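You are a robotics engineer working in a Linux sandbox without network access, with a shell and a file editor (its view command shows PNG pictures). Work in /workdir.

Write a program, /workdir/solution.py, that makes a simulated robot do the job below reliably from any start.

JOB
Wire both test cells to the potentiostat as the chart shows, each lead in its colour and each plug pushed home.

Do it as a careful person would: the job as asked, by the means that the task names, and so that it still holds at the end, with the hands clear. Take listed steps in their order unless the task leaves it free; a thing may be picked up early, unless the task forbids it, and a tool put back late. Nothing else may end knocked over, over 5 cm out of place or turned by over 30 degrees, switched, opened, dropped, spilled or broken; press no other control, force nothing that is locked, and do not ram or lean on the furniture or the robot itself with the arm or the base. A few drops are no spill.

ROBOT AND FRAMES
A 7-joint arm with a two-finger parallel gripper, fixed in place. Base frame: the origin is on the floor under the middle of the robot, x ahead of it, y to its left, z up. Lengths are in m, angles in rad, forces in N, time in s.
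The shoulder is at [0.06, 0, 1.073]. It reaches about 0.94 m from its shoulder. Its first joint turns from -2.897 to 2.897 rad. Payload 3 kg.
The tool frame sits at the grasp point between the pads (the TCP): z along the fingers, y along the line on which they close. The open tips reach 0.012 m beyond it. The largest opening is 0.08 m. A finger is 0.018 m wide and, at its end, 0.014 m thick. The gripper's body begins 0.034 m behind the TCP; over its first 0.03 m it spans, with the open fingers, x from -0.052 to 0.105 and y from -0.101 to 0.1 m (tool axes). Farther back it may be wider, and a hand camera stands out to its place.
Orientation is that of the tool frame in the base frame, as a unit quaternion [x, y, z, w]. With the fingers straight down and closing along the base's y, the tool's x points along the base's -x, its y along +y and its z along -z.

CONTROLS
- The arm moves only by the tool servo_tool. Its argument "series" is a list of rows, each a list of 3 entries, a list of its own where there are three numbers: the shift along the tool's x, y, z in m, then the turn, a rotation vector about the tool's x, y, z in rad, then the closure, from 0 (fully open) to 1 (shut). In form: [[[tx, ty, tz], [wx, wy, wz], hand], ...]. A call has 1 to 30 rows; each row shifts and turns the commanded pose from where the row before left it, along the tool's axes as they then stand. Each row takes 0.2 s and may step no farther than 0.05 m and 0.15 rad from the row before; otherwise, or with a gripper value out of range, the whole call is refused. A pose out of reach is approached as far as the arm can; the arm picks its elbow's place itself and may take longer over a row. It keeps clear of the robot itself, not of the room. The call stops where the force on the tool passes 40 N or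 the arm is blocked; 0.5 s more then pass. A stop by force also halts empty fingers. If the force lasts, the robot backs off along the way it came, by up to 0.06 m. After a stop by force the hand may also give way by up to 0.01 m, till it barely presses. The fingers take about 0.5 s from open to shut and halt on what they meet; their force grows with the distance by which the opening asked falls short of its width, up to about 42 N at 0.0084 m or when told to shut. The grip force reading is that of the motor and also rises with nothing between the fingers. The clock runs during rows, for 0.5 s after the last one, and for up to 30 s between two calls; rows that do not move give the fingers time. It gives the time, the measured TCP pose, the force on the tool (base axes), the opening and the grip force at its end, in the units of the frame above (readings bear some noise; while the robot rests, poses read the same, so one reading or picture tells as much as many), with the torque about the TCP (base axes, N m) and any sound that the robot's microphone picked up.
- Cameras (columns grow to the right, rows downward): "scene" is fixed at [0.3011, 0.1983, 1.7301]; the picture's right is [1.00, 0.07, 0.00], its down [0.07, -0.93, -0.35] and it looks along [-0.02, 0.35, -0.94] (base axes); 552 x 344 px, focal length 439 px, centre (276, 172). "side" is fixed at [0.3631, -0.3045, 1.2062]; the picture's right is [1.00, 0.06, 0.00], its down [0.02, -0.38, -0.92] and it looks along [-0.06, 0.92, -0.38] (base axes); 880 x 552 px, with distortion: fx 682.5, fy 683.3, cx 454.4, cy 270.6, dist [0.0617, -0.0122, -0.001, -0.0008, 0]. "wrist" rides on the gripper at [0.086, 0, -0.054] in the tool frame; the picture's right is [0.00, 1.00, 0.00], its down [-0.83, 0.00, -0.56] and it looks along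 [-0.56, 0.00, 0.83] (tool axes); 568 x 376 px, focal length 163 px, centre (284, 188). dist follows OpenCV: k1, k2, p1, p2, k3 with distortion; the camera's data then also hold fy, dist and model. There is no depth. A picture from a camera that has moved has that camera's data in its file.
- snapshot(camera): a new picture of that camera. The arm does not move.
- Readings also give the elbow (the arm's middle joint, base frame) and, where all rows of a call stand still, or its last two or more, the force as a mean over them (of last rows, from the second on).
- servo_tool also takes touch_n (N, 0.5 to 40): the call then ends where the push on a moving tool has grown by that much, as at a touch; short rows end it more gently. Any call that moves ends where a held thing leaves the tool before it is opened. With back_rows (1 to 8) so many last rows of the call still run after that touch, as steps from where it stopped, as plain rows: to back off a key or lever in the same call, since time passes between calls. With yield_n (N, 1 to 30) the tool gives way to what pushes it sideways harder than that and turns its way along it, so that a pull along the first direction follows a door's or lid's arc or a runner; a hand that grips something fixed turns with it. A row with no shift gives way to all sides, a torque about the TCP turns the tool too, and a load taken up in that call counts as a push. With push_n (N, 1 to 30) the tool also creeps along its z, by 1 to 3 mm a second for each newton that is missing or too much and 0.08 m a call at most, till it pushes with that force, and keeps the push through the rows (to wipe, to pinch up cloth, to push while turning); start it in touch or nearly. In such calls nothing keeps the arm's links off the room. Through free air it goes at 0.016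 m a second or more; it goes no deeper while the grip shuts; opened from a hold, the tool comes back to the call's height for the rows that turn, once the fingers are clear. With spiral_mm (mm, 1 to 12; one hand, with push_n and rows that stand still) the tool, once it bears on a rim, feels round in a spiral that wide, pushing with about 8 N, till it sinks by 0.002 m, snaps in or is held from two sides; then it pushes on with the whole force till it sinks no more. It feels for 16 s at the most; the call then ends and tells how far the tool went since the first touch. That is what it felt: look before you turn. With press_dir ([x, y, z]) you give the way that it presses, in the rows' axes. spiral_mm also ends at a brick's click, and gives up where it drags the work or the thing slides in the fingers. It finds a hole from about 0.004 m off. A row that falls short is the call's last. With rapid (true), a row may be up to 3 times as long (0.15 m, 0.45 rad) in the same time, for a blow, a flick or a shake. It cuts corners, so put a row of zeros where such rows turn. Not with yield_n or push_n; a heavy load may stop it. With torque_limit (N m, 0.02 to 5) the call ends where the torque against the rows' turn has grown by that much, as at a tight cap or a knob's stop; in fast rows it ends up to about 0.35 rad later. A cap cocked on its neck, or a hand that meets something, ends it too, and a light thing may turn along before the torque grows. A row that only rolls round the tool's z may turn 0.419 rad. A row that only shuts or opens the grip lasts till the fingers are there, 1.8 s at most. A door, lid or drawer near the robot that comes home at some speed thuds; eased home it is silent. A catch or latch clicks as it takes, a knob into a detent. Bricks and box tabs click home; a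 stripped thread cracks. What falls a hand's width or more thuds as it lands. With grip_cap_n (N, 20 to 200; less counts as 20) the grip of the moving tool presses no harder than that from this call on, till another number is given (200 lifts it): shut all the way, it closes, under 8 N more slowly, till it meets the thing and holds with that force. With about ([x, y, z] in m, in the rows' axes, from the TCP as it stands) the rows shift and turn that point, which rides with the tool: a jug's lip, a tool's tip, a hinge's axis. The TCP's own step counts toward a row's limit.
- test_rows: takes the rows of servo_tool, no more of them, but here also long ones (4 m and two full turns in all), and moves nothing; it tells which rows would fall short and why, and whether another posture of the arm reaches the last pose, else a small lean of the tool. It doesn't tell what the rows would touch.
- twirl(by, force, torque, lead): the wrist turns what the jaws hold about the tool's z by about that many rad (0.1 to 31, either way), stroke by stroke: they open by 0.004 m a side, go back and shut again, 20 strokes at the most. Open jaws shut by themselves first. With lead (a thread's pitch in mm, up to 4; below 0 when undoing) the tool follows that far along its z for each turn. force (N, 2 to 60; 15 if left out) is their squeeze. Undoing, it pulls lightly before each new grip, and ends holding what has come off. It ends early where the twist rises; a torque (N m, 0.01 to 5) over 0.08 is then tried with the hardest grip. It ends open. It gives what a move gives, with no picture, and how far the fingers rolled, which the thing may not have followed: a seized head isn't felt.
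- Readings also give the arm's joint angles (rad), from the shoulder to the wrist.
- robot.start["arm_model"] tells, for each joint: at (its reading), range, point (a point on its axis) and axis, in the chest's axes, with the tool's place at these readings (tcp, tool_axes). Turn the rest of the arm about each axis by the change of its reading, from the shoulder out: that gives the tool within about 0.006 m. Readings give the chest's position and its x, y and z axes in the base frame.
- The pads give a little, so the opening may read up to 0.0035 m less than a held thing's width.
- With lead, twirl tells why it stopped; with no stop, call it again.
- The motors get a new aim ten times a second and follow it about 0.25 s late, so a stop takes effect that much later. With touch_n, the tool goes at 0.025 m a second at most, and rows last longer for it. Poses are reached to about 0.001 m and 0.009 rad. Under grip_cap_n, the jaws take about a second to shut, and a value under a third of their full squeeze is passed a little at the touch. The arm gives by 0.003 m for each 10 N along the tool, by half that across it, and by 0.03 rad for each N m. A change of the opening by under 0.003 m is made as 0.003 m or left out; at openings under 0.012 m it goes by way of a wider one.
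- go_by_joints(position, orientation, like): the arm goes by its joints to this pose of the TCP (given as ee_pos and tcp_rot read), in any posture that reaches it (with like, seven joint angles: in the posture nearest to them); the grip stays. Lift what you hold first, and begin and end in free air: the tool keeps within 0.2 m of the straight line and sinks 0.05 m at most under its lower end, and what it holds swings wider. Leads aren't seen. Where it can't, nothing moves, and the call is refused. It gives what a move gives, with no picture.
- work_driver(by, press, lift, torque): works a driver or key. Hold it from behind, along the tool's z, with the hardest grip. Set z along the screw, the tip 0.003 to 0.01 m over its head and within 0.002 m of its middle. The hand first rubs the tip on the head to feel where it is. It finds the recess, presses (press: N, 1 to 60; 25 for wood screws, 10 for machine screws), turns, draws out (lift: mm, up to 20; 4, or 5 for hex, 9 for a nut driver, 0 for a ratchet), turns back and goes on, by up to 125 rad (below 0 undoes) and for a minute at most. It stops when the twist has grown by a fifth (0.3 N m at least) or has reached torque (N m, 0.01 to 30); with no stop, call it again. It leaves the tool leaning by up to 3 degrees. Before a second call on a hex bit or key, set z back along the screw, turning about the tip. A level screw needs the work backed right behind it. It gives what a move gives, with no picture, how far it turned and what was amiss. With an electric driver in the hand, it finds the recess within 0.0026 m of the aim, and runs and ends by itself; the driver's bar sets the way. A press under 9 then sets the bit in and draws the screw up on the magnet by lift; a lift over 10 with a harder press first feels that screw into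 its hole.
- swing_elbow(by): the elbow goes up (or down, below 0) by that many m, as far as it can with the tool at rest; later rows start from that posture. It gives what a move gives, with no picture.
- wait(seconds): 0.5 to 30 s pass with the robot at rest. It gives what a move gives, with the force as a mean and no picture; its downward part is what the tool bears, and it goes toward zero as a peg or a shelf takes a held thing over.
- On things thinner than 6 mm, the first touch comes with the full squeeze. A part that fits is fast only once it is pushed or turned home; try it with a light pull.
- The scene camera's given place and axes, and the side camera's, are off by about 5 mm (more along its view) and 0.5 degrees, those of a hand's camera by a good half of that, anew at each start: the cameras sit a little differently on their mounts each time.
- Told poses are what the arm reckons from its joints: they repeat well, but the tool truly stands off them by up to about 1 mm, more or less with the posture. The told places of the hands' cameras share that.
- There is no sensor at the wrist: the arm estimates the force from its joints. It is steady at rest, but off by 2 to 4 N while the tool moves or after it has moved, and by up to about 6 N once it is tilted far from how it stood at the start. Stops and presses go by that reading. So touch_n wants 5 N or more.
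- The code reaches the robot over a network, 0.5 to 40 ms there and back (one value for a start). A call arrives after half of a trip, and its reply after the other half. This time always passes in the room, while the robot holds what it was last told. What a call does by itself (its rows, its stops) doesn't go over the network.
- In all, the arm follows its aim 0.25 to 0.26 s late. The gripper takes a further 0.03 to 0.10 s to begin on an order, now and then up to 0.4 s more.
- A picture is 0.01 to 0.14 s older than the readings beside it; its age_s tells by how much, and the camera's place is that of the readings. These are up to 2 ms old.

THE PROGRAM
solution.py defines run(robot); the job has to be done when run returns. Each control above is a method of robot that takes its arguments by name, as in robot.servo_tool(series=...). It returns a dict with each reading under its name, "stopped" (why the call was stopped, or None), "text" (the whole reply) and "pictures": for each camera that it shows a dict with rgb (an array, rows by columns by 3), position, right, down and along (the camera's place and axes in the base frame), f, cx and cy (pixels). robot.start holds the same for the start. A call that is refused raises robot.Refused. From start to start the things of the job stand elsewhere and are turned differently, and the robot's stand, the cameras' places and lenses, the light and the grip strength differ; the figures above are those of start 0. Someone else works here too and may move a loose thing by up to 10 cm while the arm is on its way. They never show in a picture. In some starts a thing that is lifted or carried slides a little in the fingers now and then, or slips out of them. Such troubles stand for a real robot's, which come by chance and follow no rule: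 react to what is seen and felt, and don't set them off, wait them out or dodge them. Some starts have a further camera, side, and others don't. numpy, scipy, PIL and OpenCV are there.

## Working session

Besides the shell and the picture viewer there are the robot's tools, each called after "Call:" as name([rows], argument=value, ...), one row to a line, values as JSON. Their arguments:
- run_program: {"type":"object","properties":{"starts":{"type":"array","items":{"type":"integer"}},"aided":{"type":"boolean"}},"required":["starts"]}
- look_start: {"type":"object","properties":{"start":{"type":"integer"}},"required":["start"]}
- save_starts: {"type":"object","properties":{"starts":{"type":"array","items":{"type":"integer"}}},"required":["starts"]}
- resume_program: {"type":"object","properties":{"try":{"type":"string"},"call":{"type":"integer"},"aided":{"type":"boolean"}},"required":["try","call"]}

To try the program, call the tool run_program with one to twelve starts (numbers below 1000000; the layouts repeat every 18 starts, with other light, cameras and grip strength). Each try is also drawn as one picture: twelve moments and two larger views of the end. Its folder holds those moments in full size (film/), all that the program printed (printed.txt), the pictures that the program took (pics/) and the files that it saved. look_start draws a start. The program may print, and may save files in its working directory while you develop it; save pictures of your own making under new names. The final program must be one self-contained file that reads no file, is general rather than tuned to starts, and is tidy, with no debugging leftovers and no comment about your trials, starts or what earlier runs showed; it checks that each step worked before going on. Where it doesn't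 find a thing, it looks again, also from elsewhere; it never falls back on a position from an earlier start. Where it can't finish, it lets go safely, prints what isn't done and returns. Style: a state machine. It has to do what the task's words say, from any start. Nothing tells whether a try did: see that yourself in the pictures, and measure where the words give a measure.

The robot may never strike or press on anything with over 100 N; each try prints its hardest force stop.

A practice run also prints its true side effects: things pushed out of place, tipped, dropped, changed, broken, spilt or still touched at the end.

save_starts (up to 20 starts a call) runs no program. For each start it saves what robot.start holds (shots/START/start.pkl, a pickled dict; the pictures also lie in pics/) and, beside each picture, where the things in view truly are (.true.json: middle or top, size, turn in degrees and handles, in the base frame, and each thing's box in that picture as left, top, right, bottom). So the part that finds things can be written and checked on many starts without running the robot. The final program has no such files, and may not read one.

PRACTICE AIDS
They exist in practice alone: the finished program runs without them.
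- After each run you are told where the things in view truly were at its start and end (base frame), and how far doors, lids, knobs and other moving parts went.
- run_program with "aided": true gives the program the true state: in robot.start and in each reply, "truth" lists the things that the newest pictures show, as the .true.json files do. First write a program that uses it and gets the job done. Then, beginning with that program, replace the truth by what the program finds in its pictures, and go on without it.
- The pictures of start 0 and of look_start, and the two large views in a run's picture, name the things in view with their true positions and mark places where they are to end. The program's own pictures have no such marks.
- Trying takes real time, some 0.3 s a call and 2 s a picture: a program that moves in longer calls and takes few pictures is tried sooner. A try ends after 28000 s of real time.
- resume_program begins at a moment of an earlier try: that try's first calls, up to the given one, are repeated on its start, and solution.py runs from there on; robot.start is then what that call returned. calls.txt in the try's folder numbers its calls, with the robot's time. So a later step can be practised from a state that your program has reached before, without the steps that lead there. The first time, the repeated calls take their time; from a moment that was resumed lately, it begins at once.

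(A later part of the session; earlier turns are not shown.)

```bash
cd /workdir; cat src/p2_plugs.py src/p3_survey.py
```

```text
# --------------------------------------------------------------------------------- plugs

def plug_pose(params):
    """A plug's frame from the middle of its body (x, y, z), yaw, pitch and roll. The pin points along +y."""
    x, y, z, yaw, pitch, roll = params
    return Pose(np.array([x, y, z]), turn(yaw * UP) @ turn([pitch, 0, 0]) @ turn([0, roll, 0]))


def plug_corners():
    """The corners of a plug's eight-sided body, drawn in as far as its colour fades at the edges."""
    fade = 0.0003
    angles = (np.arange(8) + 0.5) * np.pi / 4
    ring = (PLUG_WIDTH / 2 - fade) / np.cos(np.pi / 8) * np.c_[np.cos(angles), np.zeros(8), np.sin(angles)]
    return np.concatenate([ring + [0, end * (BODY_LENGTH / 2 - fade), 0] for end in (-1, 1)])


def outline_edges(view, pose, colour, reach):
    """Seeks the edge of the colour across the outline of a plug's body.

    Gives the outline's points (plug frame) at which there is one, the outward normals,
    the edge's pixels, and how many points were tried.
    """
    corners = plug_corners()
    pixels = view.project(pose.out(corners))
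    hull = cv2.convexHull(pixels.astype(np.float32), returnPoints=False).ravel()
    points, normals = [], []
    for a, b in zip(hull, np.roll(hull, -1)):
        side = pixels[b] - pixels[a]
        count = int(np.clip(np.linalg.norm(side), 1, 25))
        points += [corners[a] + (corners[b] - corners[a]) * (k + 0.5) / count for k in range(count)]
        normals += [unit(np.array([side[1], -side[0]]))] * count
    points, normals = np.array(points), np.array(normals)
    starts = view.project(pose.out(points))
    fine = 0.25
    offsets = np.arange(-reach - 3, reach + 3 + fine, fine)
    across = starts[:, None] + offsets[None, :, None] * normals[:, None]
    chroma = sample(np.maximum(view.chroma[..., colour], 0), across)
    tint = sample(view.tint, across)
    span = round(2 / fine)
    within, beyond = tint[:, :-2 * span, colour], tint[:, 2 * span:].max(2)
    drop = chroma[:, :-2 * span] - chroma[:, 2 * span:]
    edge_like = (within > 0.14) & (beyond < np.minimum(0.45 * within, 0.22)) & (drop > 8)
    fall = chroma[:, span - 3:-span - 3] - chroma[:, span + 3:-span + 3]
    index, peak = np.arange(len(points)), (fall * edge_like).argmax(1)
    window = chroma[index[:, None], peak[:, None] + np.arange(2 * span + 1)]
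    filled = np.clip((window - window[:, -1:]) / np.maximum(drop[index, peak], 1)[:, None], 0, 1).sum(1) - 0.5
    found = offsets[peak] + filled * fine
    sound = edge_like[index, peak] & (np.abs(found) < reach)
    return points[sound], normals[sound], (starts + found[:, None] * normals)[sound], len(points)


def fit_plug(views, colour, params, looseness, reaches=(4, 2, 1.5)):
    """Fits a plug's pose to its outline in the views.

    looseness says how far each parameter may be off. Gives the parameters and the share
    of the outline that agrees with them.
    """
    guess, params, share = np.array(params, float), np.array(params, float), 0.0
    for reach in reaches:
        edges = [(view, *outline_edges(view, plug_pose(params), colour, reach)) for view in views]

        def errors(p):
            pose = plug_pose(p)
            return np.concatenate([((view.project(pose.out(points)) - pixels) * normals).sum(1)
                                   for view, points, normals, pixels, _ in edges])

        fit = least_squares(lambda p: np.concatenate([errors(p), (p - guess) / looseness]), params,
                            loss="soft_l1", f_scale=0.4, x_scale=looseness, max_nfev=12)
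        params = fit.x
        share = np.sum(np.abs(errors(params)) < 0.7) / sum(edge[4] for edge in edges)
    return params, share


def fit_held_plug(view, colour):
    """How the plug in the fingers is off its expected pose, which is the origin of the view's frame."""
    view.tint = np.minimum(view.tint, 0.3) * np.eye(3, dtype=np.float32)[colour]    # pale faces count, other colours don't
    looseness = np.array([0.0006, 0.004, 0.003, 0.015, 0.15, 0.03])
    fits = [fit_plug([view], colour, [0, along, 0, 0, pitch, 0], looseness, (5, 2, 1.5))
            for along in (0, -0.005, 0.005) for pitch in (0, 0.2, -0.2)]
    return max(fits, key=lambda fit: fit[1] - 5 * abs(fit[0][1]) - 0.2 * abs(fit[0][4]))

# -------------------------------------------------------------------------------- survey

CELL = 0.002
GRID_X = np.arange(-0.46, 0.52, CELL)
GRID_Y = np.arange(-0.38, 0.14, CELL)
GRID_Z = np.arange(0.002, 0.075, CELL)
GRID_CORNER = np.array([GRID_X[0], GRID_Y[0]])
BENCH_EDGE = -0.31      # cords may hang over it
CORD_STEP = 0.005


def lookup(grid, points):
    """The values of a map of the bench under the points."""
    index = np.rint((points[..., :2] - GRID_CORNER) / CELL).astype(int)
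    return grid[np.clip(index[..., 1], 0, len(GRID_Y) - 1), np.clip(index[..., 0], 0, len(GRID_X) - 1)]


def map_points():
    return np.stack(np.meshgrid(GRID_X, GRID_Y), -1)


class Hull:
    """The space before the instruments that every view shows as coloured."""

    def __init__(self):
        shape = (len(GRID_Z), np.sum(GRID_Y < -0.003), len(GRID_X))
        self.views = []
        self.seen = np.zeros(shape, np.uint8)
        self.empty = np.zeros(shape, bool)
        self.votes = np.zeros((*shape, 3), np.uint8)

    def add(self, view):
        self.views.append(view)
        paint = np.clip(np.minimum(view.tint / 0.24, view.chroma / 16), 0, 1)
        if view.pose.at[2] < 0.18:
            paint = cv2.dilate(paint, cv2.getStructuringElement(cv2.MORPH_CROSS, (3, 3)))
        layers = np.dstack([paint, view.free])
        lens = np.array([[view.focal[0], 0, view.centre[0]], [0, view.focal[1], view.centre[1]], [0, 0, 1]])
        floor = map_points()[:self.seen.shape[1]] - view.pose.at[:2]
        near = np.linalg.norm(floor, axis=-1) < 2 * view.pose.at[2]
        depth = floor @ view.pose.axes[:2, 2]
        for level, z in enumerate(GRID_Z):
            plane = np.c_[np.eye(3)[:, :2] * CELL, np.array([*GRID_CORNER, z]) - view.pose.at]
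            cut = cv2.warpPerspective(layers, lens @ view.pose.axes.T @ plane, near.shape[::-1],
                                      flags=cv2.INTER_LINEAR | cv2.WARP_INVERSE_MAP)
            valid = (cut[..., 3] > 0.99) & near & (depth + plane[2, 2] * view.pose.axes[2, 2] > 0.02)
            self.seen[level] += valid
            self.empty[level] |= valid & (cut[..., 0] + cut[..., 1] + cut[..., 2] < 0.4)
            self.votes[level] += valid[..., None] & (cut[..., :3] > 0.4)

    def thickness(self):
        """How full of any colour the space round each cell is."""
        return ndimage.uniform_filter((~self.empty & (self.seen >= 2)).astype(np.float32), (5, 7, 7), mode="constant")

    def holds(self, colour, points):
        """How far the points lie in the colour (0 to 1). Those hidden by another colour count half."""
        index = np.rint((points - [*GRID_CORNER, GRID_Z[0]]) / CELL).astype(int)[:, ::-1]
        index = tuple(np.clip(index, 0, np.array(self.seen.shape) - 1).T)
        return np.mean(~self.empty[index] * (0.5 + 0.5 * self.votes[..., colour][index] / np.maximum(self.seen[index], 1)))

    def points(self, colour):
        index = np.argwhere(self.solid(colour))
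        return np.c_[GRID_X[index[:, 2]], GRID_Y[index[:, 1]], GRID_Z[index[:, 0]]]

    def solid(self, colour):
        """A mask [z, y, x] of the space that has the colour."""
        votes = self.votes[..., colour]
        return ~self.empty & (votes >= 2) & (2 * votes > self.seen)


@dataclass(eq=False)
class Socket:
    name: str
    colour: int
    home: np.ndarray
    partner: object = None
    clicked: bool = False
    depth: float = -BODY_LENGTH / 2     # where the middle of its plug was last seen


@dataclass(eq=False)
class Plug:
    colour: int
    params: np.ndarray
    share: float
    socket: object = None
    mate: object = None
    cord: np.ndarray = None

    @property
    def pose(self):
        return plug_pose(self.params)

    @property
    def at(self):
        return self.params[:3]

    @property
    def yaw(self):
        return wrap(self.params[3])

    def on_axis(self, distance):
        return self.at + np.multiply.outer(distance, self.pose.axes[:, 1])


def sleeve_lead(hull, plug):
    """How much more colour there is behind a plug, where its sleeve is, than ahead, where its bare pin is."""
    steps = BODY_LENGTH / 2 + np.linspace(0.004, SLEEVE_LENGTH, 4)
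    return hull.holds(plug.colour, plug.on_axis(-steps)) - hull.holds(plug.colour, plug.on_axis(steps))


def face_forward(hull, plug):
    """Turns a plug round if its sleeve shows where the pin should be."""
    if sleeve_lead(hull, plug) < -0.15:
        plug.params = plug.params * [1, 1, 1, 1, -1, -1] + [0, 0, 0, np.pi, 0, 0]


def refine_plug(views, colour, params, looseness=(0.01, 0.01, 0.006, 0.4, 0.2, 0.005)):
    """The plug that the nearest views show about params, or None."""
    corners = plug_pose(params).out(plug_corners())
    views = sorted((view for view in views if view.shows(corners)),
                   key=lambda view: np.linalg.norm(view.pose.at - params[:3]))[:4]
    return Plug(colour, *fit_plug(views, colour, params, np.array(looseness))) if views else None


def find_seated(hull, socket):
    """The plug that sticks in the socket, or None."""
    core = socket.home[:3] + np.mgrid[-2:3, -7:-2, -2:3].reshape(3, -1).T * CELL
    if hull.holds(socket.colour, core) < 0.6:
        return None
    fits = [refine_plug(hull.views, socket.colour, socket.home - [0, out, 0, 0, 0, 0], (0.002, 0.01, 0.001, 0.05, 0.05, 0.1))
            for out in (0, 0.006)]
    plug = max(filter(None, fits), key=lambda plug: plug.share, default=Plug(socket.colour, socket.home, 0.0))
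    plug.socket = socket
    return plug


def fit_loose(hull, colour, body, earlier):
    """The plug that best explains the points of a thick part of the hull, or None.

    Two plugs side by side make a square patch, so guesses to either side and crosswise are tried too.
    """
    middle = body.mean(0)
    yaws = np.arange(-1.6, 1.6, 0.1)
    inside = [np.sum((np.abs((body - middle) @ turn(yaw * UP))[:, :2] < [0.006, 0.017]).all(1)) for yaw in yaws]
    likeliest = yaws[np.argmax(inside)]
    guesses = [old.params for old in earlier if old.colour == colour and np.linalg.norm(old.at - middle) < 0.015]
    guesses += [np.r_[middle + turn(yaw * UP) @ [aside, ahead, 0], yaw, 0, 0] for yaw in (likeliest, likeliest + np.pi / 2)
                for aside, ahead in ((0, 0), (0.008, 0), (-0.008, 0), (0, 0.008), (0, -0.008))]
    best, most = None, 0.0
    for plug in filter(None, (refine_plug(hull.views, colour, guess) for guess in guesses)):
        merit = plug.share + 0.2 * abs(sleeve_lead(hull, plug))
        if plug.share > 0.25 and merit > most + 0.03:
            best, most = plug, merit
            if best.share > 0.7:
                break
    return best


def find_plugs(hull, colour, sockets, earlier):
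    """The plugs of a colour: the thick parts of its space whose outline is that of a plug."""
    plugs = list(filter(None, (find_seated(hull, socket) for socket in sockets if socket.colour == colour)))
    points = hull.points(colour)
    thickness = hull.thickness()[hull.solid(colour)]
    unclaimed = thickness > 0.5
    untried = (thickness > 0.6) & (points[:, 2] < 0.034)
    for _ in range(14):
        untried &= unclaimed
        if not untried.any() or sum(plug.share > 0.7 or plug.socket is not None for plug in plugs) >= 4:
            break
        seed = middle = points[np.argmax((thickness - 5 * points[:, 2]) * untried)]
        for _ in range(3):
            body = points[(np.linalg.norm(points - middle, axis=1) < 0.018) & unclaimed]
            middle = body.mean(0)
        untried &= np.minimum(*(np.linalg.norm(points - at, axis=1) for at in (middle, seed))) > 0.01
        plug = fit_loose(hull, colour, body, earlier)
        trace("cand", None, (colour, middle, plug and (plug.params, round(plug.share, 2))))
        if plug:
            face_forward(hull, plug)
            plugs.append(plug)
            unclaimed &= (np.abs(plug.pose.into(points)) > [0.01, 0.022, 0.014]).any(1)
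    plugs.sort(key=lambda plug: (plug.socket is None, -plug.share))
    distinct = []
    for plug in plugs:
        if all(np.linalg.norm(plug.at - other.at) > 0.014 for other in distinct):
            distinct.append(plug)
    return distinct[:4]


def follow_cord(toll, plug, others):
    """Follows a plug's cord over a map of tolls. Gives the cheapest (cost, path) to each other plug."""
    step, bends = CORD_STEP, np.array([-0.45, -0.25, -0.1, 0.0, 0.1, 0.25, 0.45])
    root = BODY_LENGTH / 2 + SLEEVE_LENGTH
    at, yaw, cost = plug.on_axis(-root)[None, :2], np.array([plug.yaw + np.pi]), np.zeros(1)
    history, ends = [], {other: (np.inf, 0, 0) for other in others}
    for count in range(1, int(1.25 * CORD_LENGTH / step)):
        parent = np.repeat(np.arange(len(at)), len(bends))
        bend = np.tile(bends, len(at))
        yaw = yaw[parent] + bend
        at = at[parent] + step * np.c_[-np.sin(yaw), np.cos(yaw)]
        cost = cost[parent] + 4 * bend ** 2 + lookup(toll, at)
        order = np.argsort(cost)
        keys = np.rint(at[order] / 0.0015) @ [1e5, 1e2] + np.rint(yaw[order] / 0.13) % 48
        keep = order[np.sort(np.unique(keys, return_index=True)[1])[:1200]]
        at, yaw, cost = at[keep], yaw[keep], cost[keep]
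        history.append((at, parent[keep]))
        for other in others:
            total = (cost + np.sum((at - other.on_axis(-root)[:2]) ** 2, 1) / 0.003 ** 2
                     + 4 * wrap(yaw - other.yaw) ** 2 + ((count * step - CORD_LENGTH) / 0.012) ** 2)
            ends[other] = min(ends[other], (total.min(), count, total.argmin()))
    found = {}
    for other, (total, count, index) in ends.items():
        path = []
        for at, parent in history[:count][::-1]:
            path.append(at[index])
            index = parent[index]
        found[other] = (total, np.array([plug.on_axis(-root)[:2], *path[::-1]]))
    return found


def pair_plugs(plugs, hull):
    """Sets the mate and cord of those of the plugs, all of one colour, that a cord joins.

    Once all four are found they are paired even where the cord was lost from sight.
    """
    own = hull.solid(plugs[0].colour).any(0)
    toll = np.minimum(ndimage.distance_transform_edt(~own) ** 2 / 3, 3)
    unknown = (hull.seen[1] < 2) | (~hull.empty & (hull.seen >= 2)).any(0) | (GRID_Y[:len(own), None] < BENCH_EDGE)
    toll = np.where(unknown, np.minimum(toll, 0.5), toll) + 0.3 * (1 - ndimage.gaussian_filter(own.astype(float), 1))
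    toll = np.pad(toll, ((0, len(GRID_Y) - len(toll)), (0, 0)), constant_values=3)
    links = {}
    for k, plug in enumerate(plugs[:-1]):
        links.update({(plug, other): link for other, link in follow_cord(toll, plug, plugs[k + 1:]).items()})
    pixels = map_points()[:len(own)][own]
    options = []
    for pairs in itertools.combinations(links, len(plugs) // 2):
        if len(set(sum(pairs, ()))) == 2 * len(pairs):
            paths = np.concatenate([links[pair][1] for pair in pairs])
            missed = np.sum(cKDTree(paths).query(pixels)[0] > 0.007)
            costs = [min(links[a, b][0], 400 + 2000 * np.linalg.norm(a.at - b.at)) for a, b in pairs]
            options.append((sum(costs) + 0.15 * missed, pairs))
    options.sort(key=lambda option: option[0])
    trace("pairs", None, (plugs[0].colour, [(round(float(c), 1), [round(float(links[p][0]), 1) for p in ps], [len(links[p][1]) for p in ps]) for c, ps in options]))
    for first, second in options[0][1]:
        cost, path = links[first, second]
        if cost < 400:
            first.cord, second.cord = path, path[::-1]
        if cost < 400 or len(plugs) == 4:
            first.mate, second.mate = second, first


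def furniture_map(cell_fronts):
    """The heights of the instruments, and of what stands round the bench, with a little room to spare."""
    x, y = np.moveaxis(map_points(), -1, 0)
    heights = np.where((np.abs(x) < 0.147) & (y > -0.003), 0.087, 0.0)
    for front in cell_fronts:
        across, deep = x - front.at[0], y - front.at[1]
        heights[(np.abs(across) < 0.067) & (deep > -0.003)] = 0.082
        heights[np.hypot(across, deep - 0.058) < 0.037] = 0.092
        heights[np.hypot(across, deep - 0.058) < 0.033] = 0.2
    heights[(x < -0.42) & (y < -0.22)] = 0.5
    return heights
```

```bash
cd /workdir; cat src/p4_plan.py
```

```text
# ------------------------------------------------------------------------------ planning

SHOULDER = np.array([0.06, 0.0, 1.073])
LET_GO_OPENING = 0.026
SHIFT_COST, TUG_COST = 5, 4
LOW, HIGH = 0.0015, 0.0045      # the fingertips' heights over the bench; HIGH passes over a cord
OPENINGS = ((0.03, 0), (0.023, 0), (0.034, 0.2), (0.034, -0.2), (0.04, 0.4), (0.04, -0.4))     # each with a twist


def box_points(box, spacing):
    """Points all over the faces of a box."""
    ticks = [np.linspace(a, b, int(np.ceil(abs(b - a) / spacing)) + 1) for a, b in box.T]
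    points = np.stack(np.meshgrid(*ticks), -1).reshape(-1, 3)
    return points[np.isclose(points[:, None], box).any((1, 2))]


@functools.cache
def hand_points(opening):
    """Points on the hand. Those off the fingers, which are known less well, are set a little nearer the tips."""
    fingers = [box_points(box, 0.003) for part in (FINGERTIP, FINGER_ROOT) for box in both_fingers(part, opening)]
    body = [box_points(box, 0.006) for box in (PALM, CONNECTOR, CAMERA)] + [box_points(WRIST, 0.012)]
    return np.concatenate([*fingers, np.concatenate(body) + [0, 0, 0.002]])


@functools.cache
def footprint(opening):
    """Points under and between the fingertips."""
    x, y, z = FINGERTIP[1] + [0.002, opening / 2 + 0.002, 0]
    return box_points(np.array([[-x, -y, z], [x, y, z]]), CELL)


def height_map(points):
    heights = np.zeros((len(GRID_Y), len(GRID_X)))
    index = np.rint((points[:, :2] - GRID_CORNER) / CELL).astype(int)
    inside = ((index >= 0) & (index < heights.shape[::-1])).all(1)
    np.maximum.at(heights, tuple(index[inside].T[::-1]), points[inside, 2])
    return heights


def widen(heights, cells):
    return cv2.dilate(heights, cv2.getStructuringElement(cv2.MORPH_ELLIPSE, (2 * cells + 1,) * 2))


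def plug_points(params, seated=False):
    """Points on the upper half of a plug. A seated one also holds the first stretch of its cord stiffly."""
    half, tail = PLUG_WIDTH / 2, BODY_LENGTH / 2 + SLEEVE_LENGTH + 0.015 * seated
    body = np.array([[-half, -BODY_LENGTH / 2, 0], [half, BODY_LENGTH / 2, half]])
    spine = np.array([[-0.002, -tail, 0], [0.002, BODY_LENGTH / 2 + PIN_LENGTH, 0.003]])
    return plug_pose([*params[:5], 0]).out(np.concatenate([box_points(body, 0.0015), box_points(spine, 0.0015)]))


def clearance(params, sockets):
    """The room to spare round a loose plug once cords hang between these sockets and their partners."""
    body = plug_pose(params).out(np.outer([-0.015, 0, 0.01], heading(0)))[:, :2]
    angles, least = np.linspace(0, np.pi, 60), np.inf
    for socket in sockets:
        half = (socket.partner.home[0] - socket.home[0]) / 2
        depth = np.sqrt(2 * ((CORD_LENGTH + 2 * SLEEVE_LENGTH) / np.pi) ** 2 - half ** 2)
        loop = np.c_[socket.home[0] + half * (1 - np.cos(angles)), -BODY_LENGTH - depth * np.sin(angles)]
        needed = np.interp(loop[:, 1], [-0.1, -0.06], [0.016, 0.032])
        least = min(least, (np.linalg.norm(loop[:, None] - body, axis=2).min(1) - needed).min())
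    return least


def depths(heights, points):
    """How deep each point reaches under a map of heights."""
    return np.maximum(lookup(heights, points) - points[:, 2], 0)


@dataclass(frozen=True)
class Hold:
    """How the hand takes a plug, seen from the plug."""
    lean: float = 0.25      # the fingers' tilt towards the pin
    along: float = -0.003   # the grasp point's shift towards the pin
    raised: float = LOW     # the fingertips' height over the plug's underside
    opening: float = 0.03
    twist: float = 0.0      # the hand's yaw, which the plug takes on as the fingers shut
    slide: float = 0.0      # the fingers land this far towards the pin and sweep cords off as they slide back
    roll: float = 0.0
    flipped: bool = False   # the camera is on the pin's side

    def tool(self, params, slide=0.0):
        """The tool's pose at a plug."""
        up = (FINGERTIP[1] + [0, self.opening / 2, 0]) @ np.abs(tool_axes(0, self.lean, self.roll)[2])
        plug = plug_pose([*params[:3], params[3] + self.twist, *params[4:]])
        return plug @ tool_pose(0, self.along + slide, up + self.raised - PLUG_WIDTH / 2,
                                np.pi * self.flipped, self.lean, self.roll)

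    def fingertips(self, params):
        """Where the two fingertips land."""
        return self.tool(params, self.slide).out(np.outer([-0.5, 0.5], [0, self.opening, 0]))

    def shut(self):
        return replace(self, twist=0.0)

    @property
    def cost(self):
        return (3 * abs(self.lean - 0.27) + 100 * abs(self.along + 0.003) + 250 * (self.raised - LOW)
                + 0.5 * (self.opening < 0.025) + 4 * abs(self.twist) + (1 + 30 * abs(self.slide)) * (self.slide != 0)
                + 8 * abs(self.roll) + 3 * self.flipped)


class Surroundings:
    """What is in the hand's way, apart from the one plug that it is to move."""

    def __init__(self, furniture, plugs, hull, plug, shoulder, mishaps):
        others = [plug_points(other.params, other.socket is not None) for other in plugs if other is not plug]
        rigid = np.maximum(furniture, height_map(np.concatenate(others)) if others else 0)
        self.rigid = widen(rigid, 1)
        self.near_rigid = [widen(rigid, cells) for cells in (2, 3, 5)]
        self.shoulder, self.mishaps = shoulder, mishaps
        foreign = np.concatenate([hull.points(colour) for colour in range(3) if colour != plug.colour])
        alike = hull.points(plug.colour)
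        x, y, z = plug.pose.into(alike).T
        own = (np.abs(y) < BODY_LENGTH / 2 + 0.006) & (np.hypot(x, z / 1.5) < PLUG_WIDTH / 2 + 0.005)
        own |= (y < 0) & (y > -0.09) & (np.hypot(x, z / 1.5) < 0.008)
        self.cords = height_map(np.concatenate([foreign, alike[~own]]) - 0.003 * UP)
        if plug.cord is not None:
            own |= cKDTree(plug.cord[:len(plug.cord) // 2]).query(alike[:, :2])[0] < 0.008
        self.cords_left = height_map(np.concatenate([foreign, alike[~own]]) - 0.003 * UP)

    def strain(self, tool):
        """A cost that grows as the arm nears the end of its reach, or its wrist the end of its turn."""
        back = self.shoulder - tool.at
        along = -back @ tool.axes[:, 2]
        stretch = np.hypot(along - 0.207, np.linalg.norm(back + along * tool.axes[:, 2]) - 0.088)
        off_middle = abs(wrap(yaw_of(-tool.axes[:, 0]) - yaw_of(-back) - 0.84))
        if stretch > 0.716 or off_middle > 2.75:
            return np.inf
        return 150 * max(0, stretch - 0.695) + 10 * max(0, off_middle - 2.5)

    def cost(self, tool, opening):
        """The cost of standing there. It is infinite where the hand would hit something or cannot get."""
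        hand = tool.out(hand_points(opening))
        if depths(self.rigid, hand).any():
            return np.inf
        return (self.strain(tool) + sum(0.4 * depths(heights, hand).any() for heights in self.near_rigid)
                + 30 * depths(self.cords, hand).max())

    @staticmethod
    def catch(cords, tool, opening):
        """The cost of the cords that lie under and between the fingers."""
        return 0.2 * np.minimum(depths(cords, tool.out(footprint(opening))) / 0.005, 1).sum()

    def wariness(self, fingertips):
        """The cost of landing much as in a try that failed."""
        return sum(6 * max(0, 1 - np.linalg.norm(fingertips - failed) / 0.02) for failed in self.mishaps)

    def ways_to_take(self, params, holds):
        """The holds that can be had on a plug, each with its best slide, as (cost, hold)."""
        for hold in holds:
            tool = hold.tool(params)
            standing = self.cost(tool, hold.opening)
            if standing == np.inf:
                continue
            caught = self.catch(self.cords, tool, hold.opening)
            ways = [(caught + hold.cost, hold)]
            for slides in (np.arange(1, 6) * side * 0.01 for side in (1, -1) if caught > 1):
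                for slide in slides:
                    landing, sliding = hold.tool(params, slide), replace(hold, slide=slide)
                    if depths(self.rigid, landing.out(hand_points(hold.opening))).any() or self.strain(landing) > 3:
                        break
                    ways.append((0.1 * caught + self.catch(self.cords, landing, hold.opening) + sliding.cost, sliding))
            cost, best = min(((cost + self.wariness(way.fingertips(params)), way) for cost, way in ways), key=lambda way: way[0])
            yield standing + cost, best


@dataclass
class Move:
    """A plug is taken to a socket, where the hand may stand rolled, or else to a place of rest.

    For a tug, a spot on the cord stands in for the plug.
    """
    cost: float
    plug: Plug
    hold: Hold
    goal: np.ndarray
    socket: Socket = None
    tug: bool = False


def plan_moves(surroundings, plug, socket):
    """The ways to take the plug to the socket, the best first."""
    moves = []
    for lean, along in itertools.product((0.25, 0.35, 0.15, 0.45), (-0.003, -0.007, -0.011)):
        at_socket, roll = min((surroundings.cost(Hold(lean, along).tool([*socket.home[:5], roll]), LET_GO_OPENING)
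                               + 3 * abs(roll), roll) for roll in (0.0, 0.15, -0.15, 0.3, -0.3))
        holds = [Hold(lean, along, raised, opening, twist) for raised in (LOW, HIGH) for opening, twist in OPENINGS]
        if at_socket < np.inf:
            moves += [Move(at_socket + cost, plug, hold, np.r_[socket.home[:5], roll], socket)
                      for cost, hold in surroundings.ways_to_take([*plug.params[:5], 0], holds)]
    return sorted(moves, key=lambda move: move.cost)


def plan_rest(surroundings, plug, hold, start, sliding, wires=()):
    """The best place near start to lay the plug for taking it afresh, clear of the wires to come, as (cost, params)."""
    best = (np.inf, None)
    yaws = {0.0, round(wrap(start[3]) / 2, 1), round(wrap(start[3]), 1), round(float(np.sign(wrap(start[3]))), 1)}
    for x, y, yaw in itertools.product(np.arange(-0.1, 0.11, 0.02), np.arange(-0.2, -0.06, 0.02), yaws):
        goal = np.array([start[0] + x, y, PLUG_WIDTH / 2, yaw, 0, 0])
        length = np.linalg.norm(goal[:2] - start[:2])
        cost = 25 * length + 1.5 * abs(yaw) + 100 * max(0, abs(goal[0] - 0.02) - 0.36) + 30 * max(0, -0.16 - y)
        cost += 10 * (sliding and length + 0.03 * abs(wrap(yaw - start[3])) < 0.025)
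        if plug.mate:
            apart = np.linalg.norm(goal[:2] - plug.mate.at[:2])
            cost += 60 * max(0, 0.08 - apart, apart - 0.2) + 60 * max(0, abs(goal[1] - plug.mate.at[1]) - 0.09)
        if cost < best[0]:
            cost += 300 * max(0, 0.012 - clearance(goal, wires))
        if cost > best[0]:
            continue
        for afresh in (Hold().tool(goal), Hold(along=-0.015).tool(goal)):
            cost += 0.5 * (surroundings.catch(surroundings.cords_left, afresh, 0.036) + surroundings.cost(afresh, 0.036))
        way = np.linspace([*start[:3], wrap(start[3]), 0, 0], goal, 6)[1:] if sliding else [goal]
        if cost < best[0] and all(surroundings.cost(hold.tool(at), LET_GO_OPENING if at is goal else PLUG_WIDTH) < np.inf
                                  and not depths(surroundings.rigid, plug_points(at)).any() for at in way):
            best = (cost, goal)
    return best


def plan_shifts(surroundings, plug, wires=()):
    """The ways to draw the plug, by any part, to where it is easier to take."""
    holds = [Hold(lean, along, raised, opening, twist, roll=roll, flipped=flipped)
             for lean in (0.05, 0.25, 0.42) for along in (-0.003, -0.014, -0.026, 0.012, 0.026)
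             for raised in (LOW, HIGH) for opening, twist in OPENINGS
             for roll, flipped in ((0, False), (0, True), (0.2, False), (-0.2, False))
             if not roll or raised == LOW and along == -0.003 and lean < 0.3 and opening < 0.035]
    moves = []
    for cost, hold in sorted(surroundings.ways_to_take([*plug.params[:5], 0], holds), key=lambda way: way[0])[:6]:
        resting, goal = plan_rest(surroundings, plug, hold.shut(), plug.params + [0, 0, 0, hold.twist, 0, 0], True, wires)
        if resting < np.inf:
            moves.append(Move(cost + resting, plug, hold, goal))
    return moves


def plan_tugs(surroundings, plug):
    """The ways to pull the plug away from the instruments by its cord."""
    moves = []
    for k in range(4, min(30, len(plug.cord) - 2), 2) if plug.cord is not None else ():
        yaw = yaw_of(plug.cord[k - 2] - plug.cord[k + 2])
        spot = np.r_[plug.cord[k], PLUG_WIDTH / 2, yaw, 0, 0]
        away = np.r_[-unit(heading(0) + 0.7 * heading(yaw)), 0, 0, 0]
        leash = CORD_LENGTH - k * CORD_STEP - 0.02 if plug.mate.socket else np.inf
        pulls = [pull for pull in np.arange(0.03, 0.085, 0.01) if (spot + pull * away)[1] > BENCH_EDGE + 0.03
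                 and np.linalg.norm((spot + pull * away)[:2] - plug.cord[-1]) < leash]
        holds = [Hold(0.05, 0.0, 0.001, opening, twist, flipped=flipped) for flipped in (False, True)
                 for opening, twist in ((0.016, 0), (0.024, 0), (0.024, 0.4), (0.024, -0.4)) if pulls]
        for hold in holds:
            tools = [hold.tool(spot + pull * away) for pull in np.linspace(0, pulls[-1], 5)]
            cost = (TUG_COST + 50 * (0.08 - pulls[-1]) + hold.cost + surroundings.wariness(hold.fingertips(spot))
                    + max(surroundings.cost(tool, hold.opening) for tool in tools)
                    + surroundings.catch(surroundings.cords_left, tools[0], hold.opening)
                    + 0.2 * sum(surroundings.catch(surroundings.cords_left, tool, 0.004) for tool in tools[1:]))
            if cost < np.inf:
                moves.append(Move(cost, Plug(plug.colour, spot, 0.0), hold,
                                  spot + pulls[-1] * away + [0, 0, 0, hold.twist, 0, 0], tug=True))
    return moves


def is_cramped(surroundings, plug):
    """Whether there is no easy way to take a plug."""
    holds = [Hold(lean, along, opening=opening, twist=twist)
             for lean in (0.25, 0.35) for along in (-0.003, -0.011) for opening, twist in OPENINGS]
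    return all(cost > 9 for cost, _ in surroundings.ways_to_take([*plug.params[:5], 0], holds))


def first_end_harm(plug, socket, wired):
    """How much a lead is disturbed if this end is plugged in first.

    The springy cord shoves the other end if the plug comes towards it, and drags it, perhaps under
    the finished wires, if the plug goes far from it. Ends that change sides leave a curl in the cord.
    """
    side = np.sign(plug.mate.at[0] - plug.at[0])
    apart = side * (plug.mate.at[0] - socket.home[0])
    dragged_to = [socket.home[0] + side * 0.22, -0.08, 0, 0, 0, 0]
    curls = side * (socket.partner.home[0] - socket.home[0]) < 0
    return (200 * max(0, 0.09 - apart) + 100 * max(0, apart - 0.2) + 10 * curls
            + 15 * (apart > 0.22 and clearance(dragged_to, wired) < 0))


def distance_between(lead, wire):
    """How far a lead lies from a pair of sockets. An end that sticks in one of them brings it near."""
    return (abs(sum(plug.at[0] for plug in lead) - sum(socket.home[0] for socket in wire)) / 2
            - 0.5 * sum(plug.socket in wire for plug in lead))


def open_tasks(plugs, sockets):
    """What could be done next, as (harm, plug, socket), the least harm first.

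    A lead that is begun comes first, then the one that lies nearest its sockets. A loose plug whose cord
    could not be followed has no socket: it is only to be moved a little, which may uncover its mate.
    """
    taken = {plug.socket for plug in plugs}
    wired = [socket for socket in sockets if {socket, socket.partner} <= taken]
    tasks = [(40, plug, None) for plug in plugs if not plug.mate and not plug.socket]
    for colour in range(3):
        leads = [(plug, plug.mate) for plug in plugs if plug.colour == colour and plug.mate and plug.at[0] < plug.mate.at[0]]
        wires = [(socket, socket.partner) for socket in sockets
                 if socket.colour == colour and socket.home[0] < socket.partner.home[0]]
        wires = min(itertools.permutations(wires, len(leads)), key=lambda order: sum(map(distance_between, leads, order)))
        for lead, wire in zip(leads, wires):
            for plug, socket in itertools.product(lead, wire):
                if plug.socket is socket and not socket.clicked:
                    tasks.append((-20, plug, socket))
                elif socket in taken or plug.socket in wire:
                    continue
                elif plug.socket or plug.mate.socket in wire:
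                    tasks.append((-10, plug, socket))
                elif not plug.mate.socket and socket.partner not in taken:
                    tasks.append((first_end_harm(plug, socket, wired) + 40 * distance_between(lead, wire), plug, socket))
    return sorted(tasks, key=lambda task: task[0])
```

```bash
cd /workdir; cat src/p5_arm.py
```

```text
# ----------------------------------------------------------------------------------- arm

class Arm:
    """Moves the tool to poses that are given in the bench frame."""

    def __init__(self, robot):
        self.robot = robot
        self.reply = robot.start
        self.bench = NO_SHIFT
        self.mount = NO_SHIFT
        self.opening = MAX_OPENING
        self.aim = self.measured()
        self.sounds = set()

    def measured(self):
        return Pose(np.array(self.reply["ee_pos"]), Rotation.from_quat(self.reply["tcp_rot"]).as_matrix())

    @property
    def pose(self):
        return self.bench.inverse() @ self.measured()

    @property
    def gap(self):
        return self.reply["finger_gap"]

    def listen(self, reply):
        self.sounds |= {sound for sound in ("snap", "pop") if sound in str(reply.get("heard", ""))}
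        return reply

    def row(self, shift=(0, 0, 0), rotvec=(0, 0, 0)):
        return [list(map(float, shift)), list(map(float, rotvec)), float(1 - self.opening / MAX_OPENING)]

    def send(self, rows, aim, **options):
        """Runs the rows, which lead to aim. Tells whether the tool got there."""
        for first in range(0, len(rows), 30):
            self.reply = self.listen(self.robot.servo_tool(series=rows[first:first + 30], **options))
            trace("servo", self.reply, options)
            if self.reply["stopped"]:
                break
        # Rows count from the commanded pose. The robot does not tell it, so it is tracked by the readings.
        measured = self.measured()
        off = np.linalg.norm(measured.at - aim.at)
        self.aim = aim.towards(measured, 1.0 if self.reply["stopped"] or off > 0.002 else 0.3)
        return not self.reply["stopped"] and off < 0.012

    def rows_through(self, poses, step, swing):
        rows, here = [], self.aim
        for pose in poses:
            there = self.bench @ pose
            rotvec = here.rotvec_to(there)
            count = int(np.ceil(max(np.linalg.norm(there.at - here.at) / step, np.linalg.norm(rotvec) / swing, 1e-3)))
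            for k in range(count):
                axes = here.axes @ turn(rotvec * k / count)
                rows.append(self.row((there.at - here.at) @ axes / count, rotvec / count))
            here = there
        return rows

    def move(self, *poses, step=0.04, **options):
        """Goes through the poses on straight lines and comes to rest. Tells whether it got there."""
        return self.send(self.rows_through(poses, step, 0.14) + [self.row()] * 2, self.bench @ poses[-1], **options)

    def unwind(self):
        """Brings the elbow, which drifts aside over many moves, back upright, high over the bench."""
        if abs(self.reply["joint angles"][2]) < 0.4:
            return
        place = tool_pose(-0.1, -0.17, 0.2)
        self.move(place)
        target = self.bench @ place
        x, y, _ = target.at - SHOULDER
        upright = [float(np.arctan2(y, x)), 0.3, 0.0, 2.1, 0.0, 0.8, self.reply["joint angles"][6]]
        with contextlib.suppress(self.robot.Refused):
            self.reply = self.listen(self.robot.go_by_joints(
                position=target.at.tolist(), orientation=Rotation.from_matrix(target.axes).as_quat().tolist(), like=upright))
            trace("servo", self.reply, {"joints": self.reply["joint angles"]})
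            self.aim = self.measured()

    def reaches(self, *poses):
        """Whether the arm could go through the poses from where it stands."""
        answer = self.robot.test_rows(series=self.rows_through(poses, 1.0, 2.0))
        trace("test", None, answer["text"][:150])
        return "would fall short" not in answer

    def grip(self, opening):
        self.opening = opening
        self.send([self.row()], self.aim)

    def push(self, force, rock=0.0, **options):
        """Pushes towards the fronts, while the tool may be rocked up or down."""
        across, ahead, _ = self.pose.axes
        rows = [self.row(rotvec=across * rock / 4)] * 4 + [self.row()] * 2
        self.send(rows, self.aim, push_n=force, press_dir=ahead.tolist(), **options)
        self.aim = self.measured()

    def look(self):
        """A new picture from the hand, with the camera's pose in the bench frame."""
        picture = self.listen(self.robot.snapshot(camera="wrist"))
        view = View(picture["pictures"]["wrist"])
        view.pose = self.bench.inverse() @ view.told @ self.mount
        view.hide(self.pose, self.gap)
        trace("look", picture, self)
        return view
```

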